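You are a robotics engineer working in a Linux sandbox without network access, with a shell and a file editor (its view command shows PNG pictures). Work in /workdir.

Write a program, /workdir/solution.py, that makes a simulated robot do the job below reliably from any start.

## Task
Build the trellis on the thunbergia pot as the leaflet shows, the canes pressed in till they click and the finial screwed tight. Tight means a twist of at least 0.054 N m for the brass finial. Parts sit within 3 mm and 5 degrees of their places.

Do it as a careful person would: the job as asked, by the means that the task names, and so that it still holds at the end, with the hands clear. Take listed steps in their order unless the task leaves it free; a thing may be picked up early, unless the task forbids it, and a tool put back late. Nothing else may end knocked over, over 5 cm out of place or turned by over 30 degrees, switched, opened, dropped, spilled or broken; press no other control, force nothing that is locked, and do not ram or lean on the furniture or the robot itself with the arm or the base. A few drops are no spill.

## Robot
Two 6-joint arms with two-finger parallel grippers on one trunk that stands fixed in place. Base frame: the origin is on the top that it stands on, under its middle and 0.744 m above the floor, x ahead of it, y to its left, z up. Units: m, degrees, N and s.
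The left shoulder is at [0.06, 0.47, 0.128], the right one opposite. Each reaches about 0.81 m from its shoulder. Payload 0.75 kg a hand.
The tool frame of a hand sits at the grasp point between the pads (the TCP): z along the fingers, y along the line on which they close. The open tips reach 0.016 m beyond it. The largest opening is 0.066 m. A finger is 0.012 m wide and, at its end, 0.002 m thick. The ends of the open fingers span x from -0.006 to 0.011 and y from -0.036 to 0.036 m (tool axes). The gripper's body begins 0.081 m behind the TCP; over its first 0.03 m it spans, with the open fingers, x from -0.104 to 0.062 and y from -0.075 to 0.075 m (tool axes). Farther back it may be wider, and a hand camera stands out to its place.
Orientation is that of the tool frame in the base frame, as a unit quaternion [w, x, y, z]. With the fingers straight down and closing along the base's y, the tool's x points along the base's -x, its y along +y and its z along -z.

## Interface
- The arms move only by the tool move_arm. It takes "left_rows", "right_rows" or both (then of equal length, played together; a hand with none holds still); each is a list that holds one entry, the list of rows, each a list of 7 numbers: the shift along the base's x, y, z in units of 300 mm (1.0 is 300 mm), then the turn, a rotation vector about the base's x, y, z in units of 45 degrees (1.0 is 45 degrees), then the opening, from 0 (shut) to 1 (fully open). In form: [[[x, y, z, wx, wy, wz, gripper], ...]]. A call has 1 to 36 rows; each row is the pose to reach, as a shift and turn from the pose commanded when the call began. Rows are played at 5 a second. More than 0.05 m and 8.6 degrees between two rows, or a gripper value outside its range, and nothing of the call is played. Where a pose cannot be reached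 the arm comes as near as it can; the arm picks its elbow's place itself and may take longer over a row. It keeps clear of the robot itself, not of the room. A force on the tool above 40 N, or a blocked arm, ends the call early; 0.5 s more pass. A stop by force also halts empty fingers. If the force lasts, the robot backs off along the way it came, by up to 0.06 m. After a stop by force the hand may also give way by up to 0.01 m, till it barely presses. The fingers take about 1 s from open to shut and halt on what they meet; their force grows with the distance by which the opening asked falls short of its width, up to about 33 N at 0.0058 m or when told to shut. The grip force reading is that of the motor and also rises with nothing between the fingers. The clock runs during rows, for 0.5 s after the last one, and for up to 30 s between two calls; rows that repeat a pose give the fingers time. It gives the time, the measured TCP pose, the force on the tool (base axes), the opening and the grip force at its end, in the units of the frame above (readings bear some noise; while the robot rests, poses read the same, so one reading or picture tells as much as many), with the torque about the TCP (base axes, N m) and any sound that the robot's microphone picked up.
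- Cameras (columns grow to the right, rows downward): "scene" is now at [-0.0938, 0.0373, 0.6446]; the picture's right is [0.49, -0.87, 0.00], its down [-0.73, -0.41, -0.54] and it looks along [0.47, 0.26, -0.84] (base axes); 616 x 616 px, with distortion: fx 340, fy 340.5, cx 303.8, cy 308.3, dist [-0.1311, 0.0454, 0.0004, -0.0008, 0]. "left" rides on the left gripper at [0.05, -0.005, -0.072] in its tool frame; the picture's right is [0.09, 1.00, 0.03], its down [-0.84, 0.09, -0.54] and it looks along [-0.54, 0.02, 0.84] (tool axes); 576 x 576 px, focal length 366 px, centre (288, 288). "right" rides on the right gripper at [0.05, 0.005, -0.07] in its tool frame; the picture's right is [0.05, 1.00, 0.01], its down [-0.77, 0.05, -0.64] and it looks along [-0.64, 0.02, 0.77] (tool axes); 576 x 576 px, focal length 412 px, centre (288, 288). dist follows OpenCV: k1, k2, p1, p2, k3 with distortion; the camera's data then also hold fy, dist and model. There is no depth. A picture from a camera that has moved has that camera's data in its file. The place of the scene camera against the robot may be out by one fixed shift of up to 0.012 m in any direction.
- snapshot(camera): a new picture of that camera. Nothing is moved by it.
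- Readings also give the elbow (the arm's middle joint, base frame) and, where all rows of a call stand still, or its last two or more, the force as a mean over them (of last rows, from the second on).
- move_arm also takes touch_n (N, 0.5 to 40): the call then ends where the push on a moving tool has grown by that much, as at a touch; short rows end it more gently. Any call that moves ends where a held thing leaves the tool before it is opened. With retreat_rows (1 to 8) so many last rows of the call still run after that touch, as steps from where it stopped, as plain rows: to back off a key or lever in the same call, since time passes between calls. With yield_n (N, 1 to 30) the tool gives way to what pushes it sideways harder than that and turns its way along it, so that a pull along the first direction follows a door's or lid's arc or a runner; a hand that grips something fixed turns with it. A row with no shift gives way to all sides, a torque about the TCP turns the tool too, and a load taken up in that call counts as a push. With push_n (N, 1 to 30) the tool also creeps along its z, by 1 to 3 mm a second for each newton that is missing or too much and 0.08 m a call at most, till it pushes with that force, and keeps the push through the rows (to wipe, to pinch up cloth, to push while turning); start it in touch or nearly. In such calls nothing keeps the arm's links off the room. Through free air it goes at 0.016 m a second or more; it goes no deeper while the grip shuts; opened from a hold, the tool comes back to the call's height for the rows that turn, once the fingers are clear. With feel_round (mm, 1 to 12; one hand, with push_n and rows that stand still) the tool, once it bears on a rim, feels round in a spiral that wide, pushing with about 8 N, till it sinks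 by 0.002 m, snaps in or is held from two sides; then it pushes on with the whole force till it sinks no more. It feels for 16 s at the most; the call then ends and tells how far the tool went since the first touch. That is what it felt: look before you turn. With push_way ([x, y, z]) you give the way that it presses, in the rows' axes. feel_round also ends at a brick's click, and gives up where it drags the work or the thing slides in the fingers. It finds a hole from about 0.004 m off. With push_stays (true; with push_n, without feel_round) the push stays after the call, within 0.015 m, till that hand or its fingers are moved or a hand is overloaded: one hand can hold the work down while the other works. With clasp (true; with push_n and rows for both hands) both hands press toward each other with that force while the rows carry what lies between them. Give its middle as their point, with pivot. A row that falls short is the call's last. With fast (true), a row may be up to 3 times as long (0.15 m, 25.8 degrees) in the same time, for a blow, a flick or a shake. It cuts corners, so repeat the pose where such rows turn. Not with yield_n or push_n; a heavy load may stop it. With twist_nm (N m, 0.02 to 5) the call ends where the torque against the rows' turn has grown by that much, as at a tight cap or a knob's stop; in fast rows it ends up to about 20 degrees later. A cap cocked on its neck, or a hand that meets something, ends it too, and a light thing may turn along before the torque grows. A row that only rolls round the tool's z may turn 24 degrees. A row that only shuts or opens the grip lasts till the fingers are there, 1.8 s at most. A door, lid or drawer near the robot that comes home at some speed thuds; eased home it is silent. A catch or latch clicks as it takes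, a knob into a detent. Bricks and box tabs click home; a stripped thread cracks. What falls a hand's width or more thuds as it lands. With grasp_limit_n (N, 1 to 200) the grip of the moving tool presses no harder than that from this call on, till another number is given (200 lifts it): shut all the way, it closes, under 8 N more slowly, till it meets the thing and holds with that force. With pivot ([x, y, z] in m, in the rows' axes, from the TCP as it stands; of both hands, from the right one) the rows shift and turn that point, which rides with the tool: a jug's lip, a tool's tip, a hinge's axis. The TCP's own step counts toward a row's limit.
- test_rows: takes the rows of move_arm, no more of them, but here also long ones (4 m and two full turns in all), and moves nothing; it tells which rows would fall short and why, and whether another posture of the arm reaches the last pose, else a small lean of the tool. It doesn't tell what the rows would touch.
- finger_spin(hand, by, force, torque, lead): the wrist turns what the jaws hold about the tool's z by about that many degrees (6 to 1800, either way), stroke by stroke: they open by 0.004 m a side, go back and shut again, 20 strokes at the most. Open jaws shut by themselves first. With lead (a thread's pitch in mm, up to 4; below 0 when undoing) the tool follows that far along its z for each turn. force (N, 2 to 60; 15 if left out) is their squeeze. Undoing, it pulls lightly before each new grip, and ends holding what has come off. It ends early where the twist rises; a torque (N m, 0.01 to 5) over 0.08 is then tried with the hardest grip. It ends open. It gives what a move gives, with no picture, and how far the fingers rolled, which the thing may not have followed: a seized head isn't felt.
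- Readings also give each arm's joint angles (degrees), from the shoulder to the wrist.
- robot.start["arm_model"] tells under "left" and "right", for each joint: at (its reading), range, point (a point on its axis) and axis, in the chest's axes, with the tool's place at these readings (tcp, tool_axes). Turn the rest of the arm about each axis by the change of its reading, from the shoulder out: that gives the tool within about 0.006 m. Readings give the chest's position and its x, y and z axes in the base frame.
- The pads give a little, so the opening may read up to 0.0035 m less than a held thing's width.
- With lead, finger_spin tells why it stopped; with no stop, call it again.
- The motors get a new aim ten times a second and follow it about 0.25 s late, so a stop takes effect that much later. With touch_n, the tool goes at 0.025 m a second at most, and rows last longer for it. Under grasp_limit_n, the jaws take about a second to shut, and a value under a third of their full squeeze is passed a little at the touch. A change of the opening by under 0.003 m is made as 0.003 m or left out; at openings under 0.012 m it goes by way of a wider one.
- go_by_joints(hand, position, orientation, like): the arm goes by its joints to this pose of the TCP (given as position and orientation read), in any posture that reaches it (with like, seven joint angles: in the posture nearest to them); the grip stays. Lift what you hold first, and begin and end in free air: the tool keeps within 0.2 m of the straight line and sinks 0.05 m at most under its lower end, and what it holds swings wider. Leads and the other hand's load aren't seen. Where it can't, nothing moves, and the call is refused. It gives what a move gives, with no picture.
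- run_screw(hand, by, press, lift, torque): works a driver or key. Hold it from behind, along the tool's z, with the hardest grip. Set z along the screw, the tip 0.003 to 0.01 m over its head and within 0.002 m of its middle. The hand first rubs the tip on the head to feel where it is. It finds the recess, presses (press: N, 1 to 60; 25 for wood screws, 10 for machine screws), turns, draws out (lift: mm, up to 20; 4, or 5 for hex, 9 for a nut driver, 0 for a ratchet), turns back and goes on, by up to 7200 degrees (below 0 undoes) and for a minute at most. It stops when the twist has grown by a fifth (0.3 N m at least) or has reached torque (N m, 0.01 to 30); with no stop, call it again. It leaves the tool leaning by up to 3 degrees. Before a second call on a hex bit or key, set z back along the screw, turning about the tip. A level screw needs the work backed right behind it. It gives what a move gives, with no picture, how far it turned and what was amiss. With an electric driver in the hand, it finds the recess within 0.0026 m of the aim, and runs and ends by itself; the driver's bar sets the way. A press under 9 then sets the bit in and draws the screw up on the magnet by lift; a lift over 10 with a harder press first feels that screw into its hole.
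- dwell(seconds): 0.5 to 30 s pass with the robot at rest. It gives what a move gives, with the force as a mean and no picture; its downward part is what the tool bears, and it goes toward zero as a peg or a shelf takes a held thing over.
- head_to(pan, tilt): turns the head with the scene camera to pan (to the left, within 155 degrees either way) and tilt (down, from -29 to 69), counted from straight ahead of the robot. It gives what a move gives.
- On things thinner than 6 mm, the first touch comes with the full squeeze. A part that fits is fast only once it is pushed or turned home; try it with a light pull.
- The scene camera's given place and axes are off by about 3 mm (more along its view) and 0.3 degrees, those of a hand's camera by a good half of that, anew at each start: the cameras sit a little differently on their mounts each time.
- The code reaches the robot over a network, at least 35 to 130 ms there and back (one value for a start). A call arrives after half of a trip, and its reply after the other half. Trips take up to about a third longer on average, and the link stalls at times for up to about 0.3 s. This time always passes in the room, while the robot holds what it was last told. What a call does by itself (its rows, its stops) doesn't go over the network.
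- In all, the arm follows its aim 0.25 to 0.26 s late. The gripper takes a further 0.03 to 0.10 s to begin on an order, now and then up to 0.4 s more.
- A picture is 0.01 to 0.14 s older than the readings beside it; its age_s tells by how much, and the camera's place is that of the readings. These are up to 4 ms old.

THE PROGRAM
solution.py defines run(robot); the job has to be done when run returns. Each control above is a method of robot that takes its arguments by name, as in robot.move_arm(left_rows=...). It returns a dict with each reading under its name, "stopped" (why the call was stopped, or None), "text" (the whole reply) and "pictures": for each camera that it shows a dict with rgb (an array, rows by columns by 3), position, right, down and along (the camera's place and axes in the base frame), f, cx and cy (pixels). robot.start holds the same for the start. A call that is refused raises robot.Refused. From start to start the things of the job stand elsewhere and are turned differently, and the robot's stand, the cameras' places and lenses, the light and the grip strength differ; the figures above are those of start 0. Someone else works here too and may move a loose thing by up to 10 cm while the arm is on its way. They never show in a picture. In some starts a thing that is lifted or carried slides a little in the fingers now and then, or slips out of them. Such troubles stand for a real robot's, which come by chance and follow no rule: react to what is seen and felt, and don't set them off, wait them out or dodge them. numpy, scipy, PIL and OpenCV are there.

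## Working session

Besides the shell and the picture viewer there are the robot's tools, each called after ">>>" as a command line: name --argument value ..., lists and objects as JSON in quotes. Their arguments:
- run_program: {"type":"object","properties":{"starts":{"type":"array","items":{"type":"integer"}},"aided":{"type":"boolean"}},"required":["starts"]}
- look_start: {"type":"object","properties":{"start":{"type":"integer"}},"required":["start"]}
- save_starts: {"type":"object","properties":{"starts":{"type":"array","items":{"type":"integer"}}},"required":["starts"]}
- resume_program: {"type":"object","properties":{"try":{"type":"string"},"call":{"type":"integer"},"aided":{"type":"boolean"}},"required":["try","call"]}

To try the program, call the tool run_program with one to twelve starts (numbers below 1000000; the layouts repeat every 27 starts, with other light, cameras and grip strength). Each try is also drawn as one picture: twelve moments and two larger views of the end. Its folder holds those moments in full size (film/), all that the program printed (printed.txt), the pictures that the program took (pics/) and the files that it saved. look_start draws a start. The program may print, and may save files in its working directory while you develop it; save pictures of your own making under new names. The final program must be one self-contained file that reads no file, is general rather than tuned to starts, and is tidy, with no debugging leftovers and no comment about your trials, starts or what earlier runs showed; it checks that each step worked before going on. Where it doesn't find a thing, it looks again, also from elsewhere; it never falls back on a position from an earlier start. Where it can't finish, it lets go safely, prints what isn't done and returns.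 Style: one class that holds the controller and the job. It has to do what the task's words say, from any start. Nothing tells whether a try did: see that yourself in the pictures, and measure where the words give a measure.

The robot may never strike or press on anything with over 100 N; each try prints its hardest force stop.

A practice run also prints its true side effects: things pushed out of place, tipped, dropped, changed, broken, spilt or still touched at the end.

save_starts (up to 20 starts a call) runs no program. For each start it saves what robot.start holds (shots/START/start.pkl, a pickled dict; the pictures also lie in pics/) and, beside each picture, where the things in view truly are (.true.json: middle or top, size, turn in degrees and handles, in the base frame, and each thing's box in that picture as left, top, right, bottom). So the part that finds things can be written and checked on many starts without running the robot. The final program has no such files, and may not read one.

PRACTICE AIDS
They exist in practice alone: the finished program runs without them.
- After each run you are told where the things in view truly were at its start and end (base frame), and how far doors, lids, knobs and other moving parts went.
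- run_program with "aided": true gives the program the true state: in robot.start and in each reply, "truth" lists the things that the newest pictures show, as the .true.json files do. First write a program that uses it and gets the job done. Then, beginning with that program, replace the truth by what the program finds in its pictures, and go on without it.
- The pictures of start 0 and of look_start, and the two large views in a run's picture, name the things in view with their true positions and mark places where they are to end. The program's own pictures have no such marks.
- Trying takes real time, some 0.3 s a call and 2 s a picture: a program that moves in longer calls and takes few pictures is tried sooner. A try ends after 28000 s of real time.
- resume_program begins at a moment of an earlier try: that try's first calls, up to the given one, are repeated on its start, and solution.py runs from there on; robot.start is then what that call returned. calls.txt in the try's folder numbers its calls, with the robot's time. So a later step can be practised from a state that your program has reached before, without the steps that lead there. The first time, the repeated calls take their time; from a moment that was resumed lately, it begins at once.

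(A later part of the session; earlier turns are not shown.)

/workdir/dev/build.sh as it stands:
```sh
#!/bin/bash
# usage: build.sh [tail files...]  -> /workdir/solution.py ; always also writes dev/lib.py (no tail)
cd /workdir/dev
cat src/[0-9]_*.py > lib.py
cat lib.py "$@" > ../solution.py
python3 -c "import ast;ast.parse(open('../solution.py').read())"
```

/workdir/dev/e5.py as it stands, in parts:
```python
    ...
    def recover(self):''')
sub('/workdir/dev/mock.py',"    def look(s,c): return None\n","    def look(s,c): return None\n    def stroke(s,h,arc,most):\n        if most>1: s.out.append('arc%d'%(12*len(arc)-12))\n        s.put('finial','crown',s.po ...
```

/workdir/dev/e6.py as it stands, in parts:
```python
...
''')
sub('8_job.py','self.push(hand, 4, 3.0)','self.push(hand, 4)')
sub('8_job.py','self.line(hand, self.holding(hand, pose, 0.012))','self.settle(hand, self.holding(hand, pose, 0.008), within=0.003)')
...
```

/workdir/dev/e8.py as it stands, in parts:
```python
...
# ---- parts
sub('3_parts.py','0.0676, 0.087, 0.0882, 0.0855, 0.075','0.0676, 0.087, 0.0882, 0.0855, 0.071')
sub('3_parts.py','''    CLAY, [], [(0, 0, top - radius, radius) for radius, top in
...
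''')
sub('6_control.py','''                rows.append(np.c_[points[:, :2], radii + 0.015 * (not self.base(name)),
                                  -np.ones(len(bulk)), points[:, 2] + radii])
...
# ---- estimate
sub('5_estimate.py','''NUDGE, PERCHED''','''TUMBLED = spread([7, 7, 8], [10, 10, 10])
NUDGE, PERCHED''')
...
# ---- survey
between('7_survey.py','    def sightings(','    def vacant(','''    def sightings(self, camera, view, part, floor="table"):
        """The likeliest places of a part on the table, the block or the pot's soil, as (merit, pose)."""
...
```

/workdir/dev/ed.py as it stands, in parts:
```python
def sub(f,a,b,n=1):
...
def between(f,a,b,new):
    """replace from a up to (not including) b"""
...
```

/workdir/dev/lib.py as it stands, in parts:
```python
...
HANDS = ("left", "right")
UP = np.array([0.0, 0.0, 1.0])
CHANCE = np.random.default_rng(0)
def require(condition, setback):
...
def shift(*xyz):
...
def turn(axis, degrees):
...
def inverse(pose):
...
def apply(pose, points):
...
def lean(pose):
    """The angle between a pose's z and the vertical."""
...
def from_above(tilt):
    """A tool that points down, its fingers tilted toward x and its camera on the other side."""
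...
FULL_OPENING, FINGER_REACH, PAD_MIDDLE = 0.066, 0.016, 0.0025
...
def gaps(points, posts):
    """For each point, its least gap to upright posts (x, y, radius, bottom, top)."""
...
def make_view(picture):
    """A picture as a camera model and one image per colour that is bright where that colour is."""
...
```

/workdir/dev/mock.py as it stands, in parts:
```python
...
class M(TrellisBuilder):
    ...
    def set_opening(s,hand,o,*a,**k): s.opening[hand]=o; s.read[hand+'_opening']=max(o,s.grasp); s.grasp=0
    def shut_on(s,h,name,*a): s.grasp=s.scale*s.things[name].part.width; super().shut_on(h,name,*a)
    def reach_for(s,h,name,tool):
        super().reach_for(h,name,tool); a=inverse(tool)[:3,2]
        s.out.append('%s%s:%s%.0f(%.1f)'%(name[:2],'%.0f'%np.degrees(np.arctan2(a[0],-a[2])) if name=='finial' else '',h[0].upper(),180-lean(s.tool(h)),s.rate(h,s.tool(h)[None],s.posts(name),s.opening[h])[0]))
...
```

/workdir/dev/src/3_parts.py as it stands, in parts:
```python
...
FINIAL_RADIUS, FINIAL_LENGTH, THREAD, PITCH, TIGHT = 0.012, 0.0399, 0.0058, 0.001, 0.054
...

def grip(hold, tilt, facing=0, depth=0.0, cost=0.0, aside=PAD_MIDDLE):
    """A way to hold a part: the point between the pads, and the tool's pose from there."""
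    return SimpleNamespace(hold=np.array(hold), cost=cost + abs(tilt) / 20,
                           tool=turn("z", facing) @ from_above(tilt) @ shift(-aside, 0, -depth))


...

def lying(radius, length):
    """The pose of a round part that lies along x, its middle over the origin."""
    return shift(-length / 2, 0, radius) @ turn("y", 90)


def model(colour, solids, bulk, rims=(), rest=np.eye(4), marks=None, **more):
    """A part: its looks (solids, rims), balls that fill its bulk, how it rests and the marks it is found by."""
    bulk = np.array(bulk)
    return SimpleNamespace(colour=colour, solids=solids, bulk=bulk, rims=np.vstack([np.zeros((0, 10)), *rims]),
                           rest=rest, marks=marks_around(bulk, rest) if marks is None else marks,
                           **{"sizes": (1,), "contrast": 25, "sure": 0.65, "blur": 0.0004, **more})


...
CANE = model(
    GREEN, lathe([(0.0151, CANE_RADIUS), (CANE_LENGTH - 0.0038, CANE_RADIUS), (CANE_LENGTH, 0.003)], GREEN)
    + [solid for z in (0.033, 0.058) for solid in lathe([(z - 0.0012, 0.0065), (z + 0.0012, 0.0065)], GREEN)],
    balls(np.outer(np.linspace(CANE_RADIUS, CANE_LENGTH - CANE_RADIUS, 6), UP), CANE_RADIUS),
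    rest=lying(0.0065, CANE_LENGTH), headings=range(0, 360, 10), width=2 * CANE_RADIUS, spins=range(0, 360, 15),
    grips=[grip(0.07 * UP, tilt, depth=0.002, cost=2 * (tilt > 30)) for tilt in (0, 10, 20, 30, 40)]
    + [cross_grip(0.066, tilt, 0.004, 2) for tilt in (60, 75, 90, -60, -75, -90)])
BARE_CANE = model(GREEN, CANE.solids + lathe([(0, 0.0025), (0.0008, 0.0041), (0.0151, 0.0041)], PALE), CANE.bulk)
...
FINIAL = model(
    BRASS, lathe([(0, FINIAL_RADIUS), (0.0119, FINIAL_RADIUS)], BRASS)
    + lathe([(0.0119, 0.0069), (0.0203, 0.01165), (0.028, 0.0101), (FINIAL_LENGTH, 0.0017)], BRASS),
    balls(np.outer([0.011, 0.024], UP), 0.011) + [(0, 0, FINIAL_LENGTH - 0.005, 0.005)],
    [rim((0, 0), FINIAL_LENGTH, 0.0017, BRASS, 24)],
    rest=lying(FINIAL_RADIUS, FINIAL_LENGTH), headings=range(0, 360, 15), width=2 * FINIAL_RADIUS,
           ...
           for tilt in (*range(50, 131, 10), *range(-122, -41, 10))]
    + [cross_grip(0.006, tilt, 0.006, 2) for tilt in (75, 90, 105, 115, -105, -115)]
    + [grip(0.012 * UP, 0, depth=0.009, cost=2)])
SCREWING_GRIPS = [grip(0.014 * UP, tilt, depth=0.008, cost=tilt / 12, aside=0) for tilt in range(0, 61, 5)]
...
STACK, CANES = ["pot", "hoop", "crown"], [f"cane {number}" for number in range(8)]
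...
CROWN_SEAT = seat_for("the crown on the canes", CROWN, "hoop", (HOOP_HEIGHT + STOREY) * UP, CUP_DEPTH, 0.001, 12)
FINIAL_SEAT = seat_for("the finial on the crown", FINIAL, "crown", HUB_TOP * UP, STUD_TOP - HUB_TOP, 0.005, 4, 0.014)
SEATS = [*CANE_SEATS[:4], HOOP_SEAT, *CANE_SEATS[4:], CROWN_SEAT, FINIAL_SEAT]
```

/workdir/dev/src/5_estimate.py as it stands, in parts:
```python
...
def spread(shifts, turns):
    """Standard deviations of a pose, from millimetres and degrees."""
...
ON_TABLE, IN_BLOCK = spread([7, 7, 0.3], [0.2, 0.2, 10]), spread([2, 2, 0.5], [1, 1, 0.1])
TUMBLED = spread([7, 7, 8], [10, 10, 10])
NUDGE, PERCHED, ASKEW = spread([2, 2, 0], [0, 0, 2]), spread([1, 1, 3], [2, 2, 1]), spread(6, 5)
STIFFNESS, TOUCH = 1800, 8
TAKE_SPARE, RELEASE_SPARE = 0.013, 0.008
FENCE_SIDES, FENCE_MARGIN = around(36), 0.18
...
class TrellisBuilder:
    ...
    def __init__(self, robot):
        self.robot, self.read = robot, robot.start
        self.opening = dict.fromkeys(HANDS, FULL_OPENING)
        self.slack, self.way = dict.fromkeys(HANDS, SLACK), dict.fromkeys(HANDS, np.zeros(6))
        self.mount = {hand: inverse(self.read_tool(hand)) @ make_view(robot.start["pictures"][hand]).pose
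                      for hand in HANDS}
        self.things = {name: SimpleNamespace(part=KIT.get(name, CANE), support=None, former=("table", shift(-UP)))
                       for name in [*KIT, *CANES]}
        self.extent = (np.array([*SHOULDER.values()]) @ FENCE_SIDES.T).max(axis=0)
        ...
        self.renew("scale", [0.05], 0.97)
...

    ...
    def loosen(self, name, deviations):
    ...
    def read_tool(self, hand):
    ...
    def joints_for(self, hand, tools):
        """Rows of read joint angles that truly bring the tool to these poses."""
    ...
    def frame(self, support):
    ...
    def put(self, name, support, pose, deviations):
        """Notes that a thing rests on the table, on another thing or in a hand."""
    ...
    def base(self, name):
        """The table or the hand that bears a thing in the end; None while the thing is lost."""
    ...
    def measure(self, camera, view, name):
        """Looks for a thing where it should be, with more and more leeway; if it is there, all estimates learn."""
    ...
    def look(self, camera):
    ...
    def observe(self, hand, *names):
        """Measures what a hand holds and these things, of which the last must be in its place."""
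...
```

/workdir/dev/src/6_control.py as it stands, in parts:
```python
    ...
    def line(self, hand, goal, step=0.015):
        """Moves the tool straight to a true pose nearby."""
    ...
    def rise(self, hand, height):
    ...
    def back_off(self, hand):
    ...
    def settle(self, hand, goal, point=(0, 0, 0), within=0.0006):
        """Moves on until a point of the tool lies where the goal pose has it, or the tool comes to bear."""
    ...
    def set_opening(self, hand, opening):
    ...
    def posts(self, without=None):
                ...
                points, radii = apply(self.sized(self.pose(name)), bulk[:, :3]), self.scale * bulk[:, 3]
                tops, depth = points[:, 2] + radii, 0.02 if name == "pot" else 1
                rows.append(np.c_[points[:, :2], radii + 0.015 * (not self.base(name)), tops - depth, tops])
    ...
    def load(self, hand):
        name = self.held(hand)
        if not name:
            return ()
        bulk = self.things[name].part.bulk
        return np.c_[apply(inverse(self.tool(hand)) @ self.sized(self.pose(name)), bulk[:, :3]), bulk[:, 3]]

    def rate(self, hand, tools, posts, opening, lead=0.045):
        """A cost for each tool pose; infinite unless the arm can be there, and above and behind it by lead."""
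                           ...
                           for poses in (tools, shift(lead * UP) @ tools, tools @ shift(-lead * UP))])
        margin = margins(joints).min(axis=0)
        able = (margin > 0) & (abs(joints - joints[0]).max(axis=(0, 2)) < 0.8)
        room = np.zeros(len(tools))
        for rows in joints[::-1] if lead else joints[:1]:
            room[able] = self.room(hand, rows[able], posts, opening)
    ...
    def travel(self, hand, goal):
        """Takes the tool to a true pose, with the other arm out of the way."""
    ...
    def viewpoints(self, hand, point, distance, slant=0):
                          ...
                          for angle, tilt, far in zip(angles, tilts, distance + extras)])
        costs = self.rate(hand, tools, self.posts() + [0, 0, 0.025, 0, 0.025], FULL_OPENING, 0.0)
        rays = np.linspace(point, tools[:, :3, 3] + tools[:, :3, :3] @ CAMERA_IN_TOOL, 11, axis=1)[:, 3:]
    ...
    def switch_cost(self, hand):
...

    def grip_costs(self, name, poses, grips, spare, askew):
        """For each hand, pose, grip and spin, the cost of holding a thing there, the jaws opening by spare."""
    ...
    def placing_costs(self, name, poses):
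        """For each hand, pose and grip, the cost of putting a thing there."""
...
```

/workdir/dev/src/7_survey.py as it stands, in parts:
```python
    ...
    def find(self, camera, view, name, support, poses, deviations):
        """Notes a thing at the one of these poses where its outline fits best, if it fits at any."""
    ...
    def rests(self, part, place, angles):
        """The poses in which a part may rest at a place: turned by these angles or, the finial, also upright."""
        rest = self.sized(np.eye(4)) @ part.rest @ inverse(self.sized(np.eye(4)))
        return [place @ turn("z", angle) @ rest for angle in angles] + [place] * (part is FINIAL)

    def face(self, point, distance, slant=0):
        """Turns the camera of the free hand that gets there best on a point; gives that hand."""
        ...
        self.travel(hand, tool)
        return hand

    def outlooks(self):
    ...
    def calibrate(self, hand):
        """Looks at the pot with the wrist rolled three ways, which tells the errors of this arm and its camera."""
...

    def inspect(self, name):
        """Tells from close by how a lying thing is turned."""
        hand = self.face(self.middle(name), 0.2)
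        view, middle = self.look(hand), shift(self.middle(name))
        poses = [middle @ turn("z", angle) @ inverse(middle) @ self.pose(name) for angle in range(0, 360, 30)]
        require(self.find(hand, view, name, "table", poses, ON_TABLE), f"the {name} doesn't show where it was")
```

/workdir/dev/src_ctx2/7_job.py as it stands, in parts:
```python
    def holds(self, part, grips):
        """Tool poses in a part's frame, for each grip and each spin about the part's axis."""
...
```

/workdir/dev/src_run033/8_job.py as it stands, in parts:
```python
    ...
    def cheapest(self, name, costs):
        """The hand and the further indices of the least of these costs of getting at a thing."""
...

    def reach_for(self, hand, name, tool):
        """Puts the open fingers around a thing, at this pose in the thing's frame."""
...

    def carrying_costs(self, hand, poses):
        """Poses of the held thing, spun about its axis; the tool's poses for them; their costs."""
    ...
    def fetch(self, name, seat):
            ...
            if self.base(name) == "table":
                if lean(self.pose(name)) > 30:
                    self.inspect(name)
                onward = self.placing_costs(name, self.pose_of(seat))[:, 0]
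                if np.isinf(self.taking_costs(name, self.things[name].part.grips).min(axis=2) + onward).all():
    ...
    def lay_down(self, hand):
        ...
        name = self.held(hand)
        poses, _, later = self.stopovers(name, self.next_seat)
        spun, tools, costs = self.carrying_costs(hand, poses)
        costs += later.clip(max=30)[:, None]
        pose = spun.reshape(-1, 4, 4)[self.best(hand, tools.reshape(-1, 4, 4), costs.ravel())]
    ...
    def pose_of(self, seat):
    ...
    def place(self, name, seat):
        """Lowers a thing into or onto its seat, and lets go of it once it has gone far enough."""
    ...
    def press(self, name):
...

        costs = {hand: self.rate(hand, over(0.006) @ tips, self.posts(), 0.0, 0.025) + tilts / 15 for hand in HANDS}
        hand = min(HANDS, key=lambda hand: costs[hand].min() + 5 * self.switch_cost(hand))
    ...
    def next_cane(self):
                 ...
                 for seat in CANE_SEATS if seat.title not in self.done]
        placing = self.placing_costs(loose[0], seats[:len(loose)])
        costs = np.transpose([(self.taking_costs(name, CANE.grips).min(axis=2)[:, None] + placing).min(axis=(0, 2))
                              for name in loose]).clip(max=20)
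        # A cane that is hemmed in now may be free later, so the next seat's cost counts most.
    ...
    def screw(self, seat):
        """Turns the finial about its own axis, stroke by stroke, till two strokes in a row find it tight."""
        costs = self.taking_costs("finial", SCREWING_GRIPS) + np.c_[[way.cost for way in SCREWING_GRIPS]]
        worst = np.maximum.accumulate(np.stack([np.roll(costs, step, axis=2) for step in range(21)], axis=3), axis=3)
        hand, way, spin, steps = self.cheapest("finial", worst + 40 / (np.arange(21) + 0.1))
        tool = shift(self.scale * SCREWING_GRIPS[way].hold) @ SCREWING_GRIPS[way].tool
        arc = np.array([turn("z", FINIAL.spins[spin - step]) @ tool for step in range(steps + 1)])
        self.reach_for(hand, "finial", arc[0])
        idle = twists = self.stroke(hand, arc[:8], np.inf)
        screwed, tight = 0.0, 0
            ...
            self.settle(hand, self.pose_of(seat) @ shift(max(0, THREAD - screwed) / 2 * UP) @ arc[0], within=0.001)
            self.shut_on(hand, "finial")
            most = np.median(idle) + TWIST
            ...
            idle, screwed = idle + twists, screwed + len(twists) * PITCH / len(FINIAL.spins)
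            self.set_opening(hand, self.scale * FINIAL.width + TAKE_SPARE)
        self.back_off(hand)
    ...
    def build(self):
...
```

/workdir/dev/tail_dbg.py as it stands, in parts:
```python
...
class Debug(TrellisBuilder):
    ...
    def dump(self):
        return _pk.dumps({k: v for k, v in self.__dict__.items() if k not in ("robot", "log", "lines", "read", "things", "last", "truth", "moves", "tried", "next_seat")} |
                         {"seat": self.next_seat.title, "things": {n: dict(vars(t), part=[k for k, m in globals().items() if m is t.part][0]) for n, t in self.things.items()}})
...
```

```bash
cd /workdir/dev && cat > e9.py <<'E'
from ed import *
between('3_parts.py','def grip(','def lying(','''def grip(hold, tilt, facing=0, depth=0.0, cost=0.0, aside=PAD_MIDDLE, skew=0):
    """A way to hold a part: the point between the pads, and the tool's pose from there."""
    return SimpleNamespace(hold=np.array(hold), cost=cost + (abs(tilt) + abs(skew)) / 20, endwise=abs(skew) > 45,
                           tool=turn("x", skew) @ turn("z", facing) @ from_above(tilt) @ shift(-aside, 0, -depth))


def cross_grip(height, tilt, bite, cost, skew=0):
    """A grip across a round part that lies on the table, the fingers' lower corners by bite under its axis."""
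    slant = np.radians(abs(tilt) - 90)
    corner = abs(np.sin(slant)) * 0.0065 - np.sign(tilt) * np.sin(slant) * PAD_MIDDLE
    return grip(height * UP, tilt, depth=FINGER_REACH - (bite - corner) / np.cos(slant), cost=cost, skew=skew)


''')
sub('3_parts.py','''    """A part: its looks (solids, rims), balls that fill its bulk, how it rests and the marks it is found by."""
''','''    """A part: its looks (solids, rims), balls that fill its bulk, how it rests and the marks it is found by.

    Its grips are good for seating it; its rescues only get it out of a tight place.
    """
''')
sub('3_parts.py','''"blur": 0.0004, **more}''','''"blur": 0.0004, "rescues": [], **more}''')
sub('3_parts.py','''for tilt in (60, 75, 90, -60, -75, -90)])''','''for tilt in (-60, -75, -90)],
    rescues=[cross_grip(height, side * tilt, 0.003, 4, skew) for side in (1, -1) for height, tilts, skews in
             ((0.022, (90, 110, 125, 140), (0, -20, 20)), (0.05, (60, 90, 120), (0,)),
              (0.079, (40, 55, 70, 90), (0, -20, 20))) for tilt in tilts for skew in skews])''')
sub('3_parts.py','''    + [cross_grip(0.006, tilt, 0.006, 2) for tilt in (75, 90, 105, 115, -105, -115)]
    + [grip(0.012 * UP, 0, depth=0.009, cost=2)])''','''    + [grip(0.012 * UP, tilt, depth=0.01, cost=2) for tilt in (0, 15, 30)],
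    rescues=[cross_grip(0.006, side * tilt, 0.005, 2) for side in (1, -1) for tilt in (75, 90, 105, 120)]
    + [cross_grip(FINIAL_LENGTH / 2, 90, 0.004, 2, skew) for skew in (90, -90)])''')
sub('5_estimate.py','TAKE_SPARE, RELEASE_SPARE = 0.013, 0.008','TAKE_SPARE, RELEASE_SPARE = 0.013, 0.009')
sub('5_estimate.py','''        self.mount = {hand: inverse(self.read_tool(hand)) @ make_view(robot.start["pictures"][hand]).pose
                      for hand in HANDS}
''','''        views = {hand: make_view(robot.start["pictures"][hand]) for hand in HANDS}
        self.mount = {hand: inverse(self.read_tool(hand)) @ view.pose for hand, view in views.items()}
        self.field = {hand: view.centre[1] / view.focal[1] for hand, view in views.items()}
''')
sub('6_control.py','''0.02 if name == "pot" else 1''','''0.024 if name in STACK and self.base(name) else 1''')
between('6_control.py','    def rate(','''        margin = margins''','''    def rate(self, hand, tools, posts, opening, behind=0.045, above=0.045):
        """A cost for each tool pose; infinite unless the arm can be there, and so far behind and above it."""
        joints = np.array([self.joints_for(hand, shift(up * UP) @ tools @ shift(-back * UP))
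                           for back, up in sorted({(0, 0), (0, above), (behind, 0)})])
''')
sub('6_control.py','for rows in joints[::-1] if lead else joints[:1]:','for rows in joints[::-1]:')
sub('6_control.py','FULL_OPENING, 0.0)','FULL_OPENING, 0, 0)')
sub('8_job.py','self.posts(), 0.0, 0.025) + tilts / 15 for hand in HANDS}','self.posts(), 0.0, 0.025, 0.025) + tilts / 15\n                 for hand in HANDS}')
between('6_control.py','    def grip_costs(',None,'''    def holds(self, name, way):
        """The tool's poses in a thing's frame for a grip, spin by spin."""
        return [turn("z", spin) for spin in self.things[name].part.spins] @ shift(self.scale * way.hold) @ way.tool

    def width(self, name, way):
        return self.scale * (FINIAL_LENGTH if way.endwise else self.things[name].part.width)

    def grip_costs(self, name, poses, grips, spare, askew, above=0.045):
        """For each hand, grip, pose and spin, the cost of holding a thing there, the jaws opening by spare."""
        costs = np.full((len(HANDS), len(grips), len(poses), len(self.things[name].part.spins)), np.inf)
        posts = self.posts(name)
        for index, way in enumerate(grips):
            tools = np.array(poses)[:, None] @ self.holds(name, way)
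            slope = abs(tools[..., 2, 1]) - abs(tools[..., 2, 1]).min(axis=1, keepdims=True)
            level, opening = slope < askew, self.width(name, way) + spare
            for hand, own in zip(HANDS, costs[:, index]):
                own[level] = self.rate(hand, tools[level], posts, opening, above=above) + 6 * slope[level]
        return costs

    def taking_costs(self, name, grips):
        """For each hand, grip and spin, the cost of taking a thing. One that lies is drawn back, not lifted."""
        pose = self.pose(name)
        costs = self.grip_costs(name, [pose], grips, TAKE_SPARE, 0.4, 0.045 * (lean(pose) < 30))[:, :, 0]
        return costs + [[[self.switch_cost(hand) + way.cost] for way in grips] for hand in HANDS]

    def sees_under(self, hand, tool, depth):
        """Whether the camera sees so far under a thing that is held with this tool pose in its frame."""
        _, down, along = apply(inverse(tool @ self.mount[hand]), -depth * UP)
        return abs(down) < self.field[hand] * along

    def seating_costs(self, name, poses):
        """For each hand, grip and pose, the cost of seating a thing there."""
        grips = self.things[name].part.grips
        sighted = [[[self.sees_under(hand, self.holds(name, way)[0], 0.036)] for way in grips] for hand in HANDS]
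        return np.where(sighted, self.grip_costs(name, poses, grips, RELEASE_SPARE, 0.1).min(axis=3), np.inf)

    def stopovers(self, name):
        """Free poses of a thing on the table, and the costs of going on from there to the next seat."""
        part, seat = self.things[name].part, self.next_seat
        spots = np.mgrid[-0.1:0.7:0.05, -0.5:0.6:0.05, :1].reshape(3, -1).T + self.table * UP
        size = np.linalg.norm(apply(part.rest, part.bulk[:, :3])[:, :2], axis=1).max()
        free = gaps(spots, self.posts(name)[1:]) - size
        spots = CHANCE.permutation(spots[(spots @ FENCE_SIDES.T < self.extent).all(axis=1) & (free > 0.05)])[:40]
        poses = np.array([pose for spot in spots for pose in self.rests(part, shift(spot), range(0, 360, 45))])
        costs = self.grip_costs(name, poses, part.grips, TAKE_SPARE, 0.1).min(axis=3) + [[way.cost] for way in part.grips]
        if self.base(seat.support):
            costs += self.seating_costs(name, [self.pose_of(seat)])
        wobbly = (part is CANE) * poses[:, 2, 2]
        return poses, costs.min(axis=(0, 1)).clip(max=30) + 30 * wobbly

''')
sub('7_survey.py','''turned by these angles or, the finial, also upright."""''','''turned by these angles or, if it can lie, upright."""''')
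sub('7_survey.py','''[place] * (part is FINIAL)''','''[place] * int(lean(rest) > 30)''')
between('7_survey.py','    def inspect(',None,'''    def inspect(self, name):
        """Tells from close by how a lying thing is turned and, where it may be propped up, how it slopes."""
        flat = name == "finial" and self.middle(name)[2] < self.table + 0.02
        hand = self.face(self.middle(name), 0.2)
        view, middle = self.look(hand), shift(self.middle(name))
        poses = [middle @ turn("z", angle) @ inverse(middle) @ self.pose(name) for angle in range(0, 360, 30)]
        require(self.find(hand, view, name, "table", poses, ON_TABLE if flat else TUMBLED),
                f"the {name} doesn't show where it was")
        if not flat:
            self.observe(self.face(self.middle(name), 0.15, 45), name)

''')
between('8_job.py','    def reach_for(','    def carrying_costs(','''    def reach_for(self, hand, name, tool, width):
        """Puts the open fingers around a thing, at this pose in the thing's frame."""
        def goal(behind):
            return self.pose(name) @ tool @ shift(0, 0, -behind)

        self.calibrate(hand)
        self.opening[hand] = width + TAKE_SPARE
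        self.travel(hand, goal(0.05))
        self.loosen(name, NUDGE)
        self.observe(hand, name)
        self.settle(hand, goal(0.04), within=0.002)
        self.line(hand, goal(0.002))
        self.measure(hand, self.look(hand), name)
        self.settle(hand, goal(0), within=0.001)

    def shut_on(self, hand, name, width):
        self.set_opening(hand, 0.0)
        require(0.8 < self.read[hand + "_opening"] / width < 1.2, f"the fingers missed the {name}")

    def choose_grip(self, name, seat):
        """The hand, grip and spin that best take a thing to its seat or, failing that, to a stopover."""
        grips = self.things[name].part.grips
        costs = self.taking_costs(name, grips) + self.seating_costs(name, [self.pose_of(seat)])
        if np.isinf(costs).all():
            grips = grips + self.things[name].part.rescues
            grips = [grips[index] for index in self.taking_costs(name, grips).min(axis=(0, 2)).argsort()[:8]]
            poses, later = self.stopovers(name)
            onward = self.grip_costs(name, poses, grips, RELEASE_SPARE, 0.1).min(axis=3) + later
            costs = self.taking_costs(name, grips) + onward.min(axis=2, keepdims=True)
        hand, index, spin = self.cheapest(name, costs)
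        return hand, grips[index], spin

    def take(self, name, seat):
        """Picks a thing up; around one that lies, the fingers go as deep as there is room."""
        lies = lean(self.pose(name)) > 30
        if lies:
            self.inspect(name)
        hand, way, spin = self.choose_grip(name, seat)
        tool, width = self.holds(name, way)[spin], self.width(name, way)
        if lies:
            deeper = tool @ [shift(depth * UP) for depth in np.linspace(0, 0.005, 11)]
            room = self.room(hand, self.joints_for(hand, self.pose(name) @ deeper), self.posts(name), width + TAKE_SPARE)
            tool = deeper[(room[1:] > 0.001).sum()]
        self.reach_for(hand, name, tool, width)
        self.shut_on(hand, name, width)
        hold = turn("z", self.things[name].part.spins[spin]) @ shift(self.scale * way.hold)
        held = inverse(self.tool(hand)) @ self.pose(name) @ hold
        # The pads have centred the part and squared its axis to them.
        axis = held[:3, 2] * ([0, 1, 0] if way.endwise else [1, 0, 1])
        held[:3, :3], held[1, 3] = Rotation.align_vectors(axis, held[:3, 2])[0].as_matrix() @ held[:3, :3], 0
        self.put(name, hand, self.tool(hand) @ held @ inverse(hold), spread([1, 0.2, 1], [0.6, 2, 1]))
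        if lies:
            self.back_off(hand)
        else:
            self.rise(hand, 0.045)

''')
between('8_job.py','''                if lean(self.pose(name)) > 30:
                    self.inspect(name)
                onward''','''                return hand
''','''                self.take(name, seat)
            hand = self.base(name)
            require(hand, f"the {name} isn't found")
            if (self.measure(hand, self.look(hand), name)
                    and self.sees_under(hand, inverse(self.pose(name)) @ self.tool(hand), 0.03)
                    and np.isfinite(self.carrying_costs(hand, self.pose_of(seat))[2]).any()):
''')
sub('8_job.py','''        poses, _, later = self.stopovers(name, self.next_seat)
''','''        poses, later = self.stopovers(self.held(hand))
''')
sub('8_job.py','''        name = self.held(hand)
        poses, later''','''        poses, later''')
sub('8_job.py','costs += later.clip(max=30)[:, None]','costs += later[:, None]')
sub('8_job.py','''        name = self.held(hand)
        self.put(name, support, pose, deviations)
        self.set_opening(hand, self.scale * self.things[name].part.width + RELEASE_SPARE)
''','''        self.put(self.held(hand), support, pose, deviations)
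        self.set_opening(hand, self.read[hand + "_opening"] + RELEASE_SPARE)
''')
sub('8_job.py','''        placing = self.placing_costs(loose[0], seats[:len(loose)])
        costs = np.transpose([(self.taking_costs(name, CANE.grips).min(axis=2)[:, None] + placing).min(axis=(0, 2))
                              for name in loose]).clip(max=20)''','''        seating = self.seating_costs(loose[0], seats[:len(loose)])
        costs = np.transpose([(self.taking_costs(name, CANE.grips).min(axis=2, keepdims=True) + seating).min(axis=(0, 1))
                              for name in loose]).clip(max=20)''')
sub('8_job.py',''' + np.c_[[way.cost for way in SCREWING_GRIPS]]''','')
sub('8_job.py','''        hand, way, spin, steps = self.cheapest("finial", worst + 40 / (np.arange(21) + 0.1))
        tool = shift(self.scale * SCREWING_GRIPS[way].hold) @ SCREWING_GRIPS[way].tool
        arc = np.array([turn("z", FINIAL.spins[spin - step]) @ tool for step in range(steps + 1)])
        self.reach_for(hand, "finial", arc[0])
''','''        hand, index, spin, steps = self.cheapest("finial", worst + 40 / (np.arange(21) + 0.1))
        arc, width = self.holds("finial", SCREWING_GRIPS[index])[spin - np.arange(steps + 1)], self.scale * FINIAL.width
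        self.reach_for(hand, "finial", arc[0], width)
''')
sub('8_job.py','self.shut_on(hand, "finial")','self.shut_on(hand, "finial", width)')
sub('8_job.py','self.set_opening(hand, self.scale * FINIAL.width + TAKE_SPARE)','self.set_opening(hand, width + TAKE_SPARE)')
sub('3_parts.py','0.005, 4, 0.014)','0.005, 4, 0.01)')
M='/workdir/dev/mock.py'
sub(M,"def reach_for(s,h,name,tool):\n        super().reach_for(h,name,tool)","def reach_for(s,h,name,tool,w):\n        super().reach_for(h,name,tool,w)")
sub(M,"s.grasp=s.scale*s.things[name].part.width;","s.grasp=a[0];")
E
python3 e9.py && ./build.sh tail_dbg.py && (OMP_NUM_THREADS=1 timeout 560 python3 mock.py "range(0,27,2)" > o1.txt & OMP_NUM_THREADS=1 timeout 560 python3 mock.py "range(1,27,2)" > o2.txt; wait; cat o1.txt o2.txt | cut -c1-230)
```

```text
0 LLLLLLLLLLfi102:L12(2.5)>12(0.6) fi-50:L40(2.5)>50(0.5) fi-0:L0(0.9) arc84 35s over 54/261
2 LLLLLLLLLLfi-90:R0(2.4)>0(0.5) fi-50:L40(2.6)>50(0.5) fi-0:L0(1.1) arc84 39s over 36/102
4 LLRLLLLLLLfi-60:R30(2.4)>60(1.1) fi-0:L0(1.1) arc84 31s over 41/117
6 LLLLLLLLLLfi-60:L30(2.6)>60(0.4) fi-0:L0(1.0) arc84 28s over 50/121
8 LLLLLLLLLLfi-80:R10(2.9)>80(2.3) fi-0:L0(0.7) arc84 30s over 43/108
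10 LLLLLLLLLLfi72:L18(2.8)>72(1.9) fi-0:L0(1.0) arc84 29s over 32/114
12 RRRRLRRRRLfi-50:R40(2.7)>50(0.4) fi-35:R35(0.8) arc84 31s over 39/121
14 LLRRLLLRRLfi-60:R30(3.0)>60(0.8) fi-5:L5(2.0) arc84 33s over 35/102
16 LLLRLLLLRLfi72:L18(2.5)>72(0.9) fi-0:L0(1.4) arc84 30s over 38/106
18 LLLLLLLLLLfi-80:L10(2.4)>80(0.6) fi-0:L0(1.0) arc84 27s over 55/112
20 LLLLLLLLLLfi-50:L50(0.9)>50(0.3) fi-30:L30(1.1) arc84 27s over 49/206
22 LLLLLLLLLLfi92:L2(2.5)>92(0.9) fi-25:L25(0.8) arc84 27s over 50/172
24 LLLLLLLLLLfi-80:R10(2.4)>80(0.7) fi-35:L35(1.1) arc84 30s over 82/317
26 LLLLLLLLLLfi-70:L20(2.8)>70(1.3) fi-0:L0(1.1) arc84 28s over 33/91
1 LLLLLLLLLLfi-80:L10(2.6)>80(0.6) fi-0:L0(0.9) arc84 26s over 32/85
3 LLLLLLLLLLfi-70:R20(2.4)>70(1.6) fi-10:L10(1.6) arc84 28s over 28/175
5 ca:R20(0.1)>20(2.2) pR20 LLRLRLLRLfi-60:R30(3.0)>60(0.6) fi-25:L25(1.0) arc84 32s over 33/71
7 RLLRLRLLRLfi-60:R30(2.4)>60(0.5) fi-25:L25(0.8) arc84 33s over 67/265
9 LLLRLRLRRLfi-70:R20(2.5)>70(0.4) fi-30:L30(0.8) arc84 32s over 47/153
11 LLLLLLLLLLfi-50:L40(3.6)>50(0.5) fi-0:L0(0.8) arc84 29s over 38/163
13 LLLLLLLLLLfi-70:L20(2.4)>70(0.4) fi-0:L0(0.8) arc84 29s over 59/304
15 RLLRLRLLRLfi-60:L30(3.2)>60(0.4) fi-0:L0(1.9) arc84 34s over 35/151
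17 LLLLLLLLLLfi-70:R20(2.8)>70(1.7) fi-0:L0(1.0) arc84 30s over 39/92
19 LLRRLRRRRLfi82:R8(2.5)>82(0.8) fi-20:L20(1.1) arc84 33s over 41/171
21 LLLLLLLLLLfi-70:L20(2.3)>70(0.4) fi-30:L30(1.0) arc84 28s over 68/244
23 RLLRLRLRRLfi-50:R40(2.5)>50(0.6) fi-25:L25(1.0) arc84 34s over 43/199
25 LLLLLLLLLLfi-60:L30(3.4)>60(0.6) fi-0:L0(0.9) arc84 28s over 47/129
```

```bash
cd /workdir/dev && cat > e10.py <<'E'
from ed import *
between('7_survey.py','    def inspect(',None,'''    def inspect(self, name):
        """Tells from close by how a thing that can roll rests and, where it may be propped up, how it slopes."""
        part, middle = self.things[name].part, self.middle(name)
        floor = middle[2] - part.rest[2, 3] if lean(self.pose(name)) > 30 else self.pose(name)[2, 3]
        flat = part is FINIAL and floor < self.table + 0.01
        poses = self.rests(part, shift(middle[:2], self.table if flat else floor), range(0, 360, 30))
        hand = self.face(middle, 0.2)
        require(self.find(hand, self.look(hand), name, "table", poses, ON_TABLE if flat else TUMBLED),
                f"the {name} doesn't show where it was")
        if not flat:
            self.observe(self.face(self.middle(name), 0.15, 45), name)

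''')
sub('8_job.py','''        lies = lean(self.pose(name)) > 30
        if lies:
            self.inspect(name)
        hand, way, spin = self.choose_grip(name, seat)
        tool, width = self.holds(name, way)[spin], self.width(name, way)
''','''        if name not in STACK and self.things[name].support == "table":
            self.inspect(name)
        hand, way, spin = self.choose_grip(name, seat)
        tool, width, lies = self.holds(name, way)[spin], self.width(name, way), lean(self.pose(name)) > 30
''')
E
python3 e10.py && cat > exp16.py <<'E'


def experiment(b):
    rng = np.random.default_rng(int(1e6 * b.read["left_position"][0]))
    plan = {SEATS[k].title: int(rng.integers(2, 18)) for k in [*rng.choice([0, 1, 2, 3, 5, 6, 7, 8], 2, replace=False), 10]}
    fetch = b.fetch

    def dropping(name, seat):
        hand = fetch(name, seat)
        b.drop_in = plan.pop(seat.title, None)
        return hand

    def stop(seat):
        raise TimeoutError("finial is on its stud")

    b.fetch, b.screw = dropping, stop
    b.build()
E
./build.sh tail_dbg.py exp16.py && OMP_NUM_THREADS=1 python3 mock.py "[0]"
```

```text
0 LLLLLLLLLLfi102:L12(2.5)>12(0.6) fi-50:L40(2.5)>50(0.5) fi-0:L0(0.9) arc84 37s over 54/261
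```

```bash
cd /workdir/dev && sed -i 's/"moves", "tried", "next_seat")/"moves", "tried", "next_seat", "fetch", "screw")/' tail_dbg.py && ./build.sh tail_dbg.py exp16.py && grep -c '"fetch"' ../solution.py
```

```text
1
```

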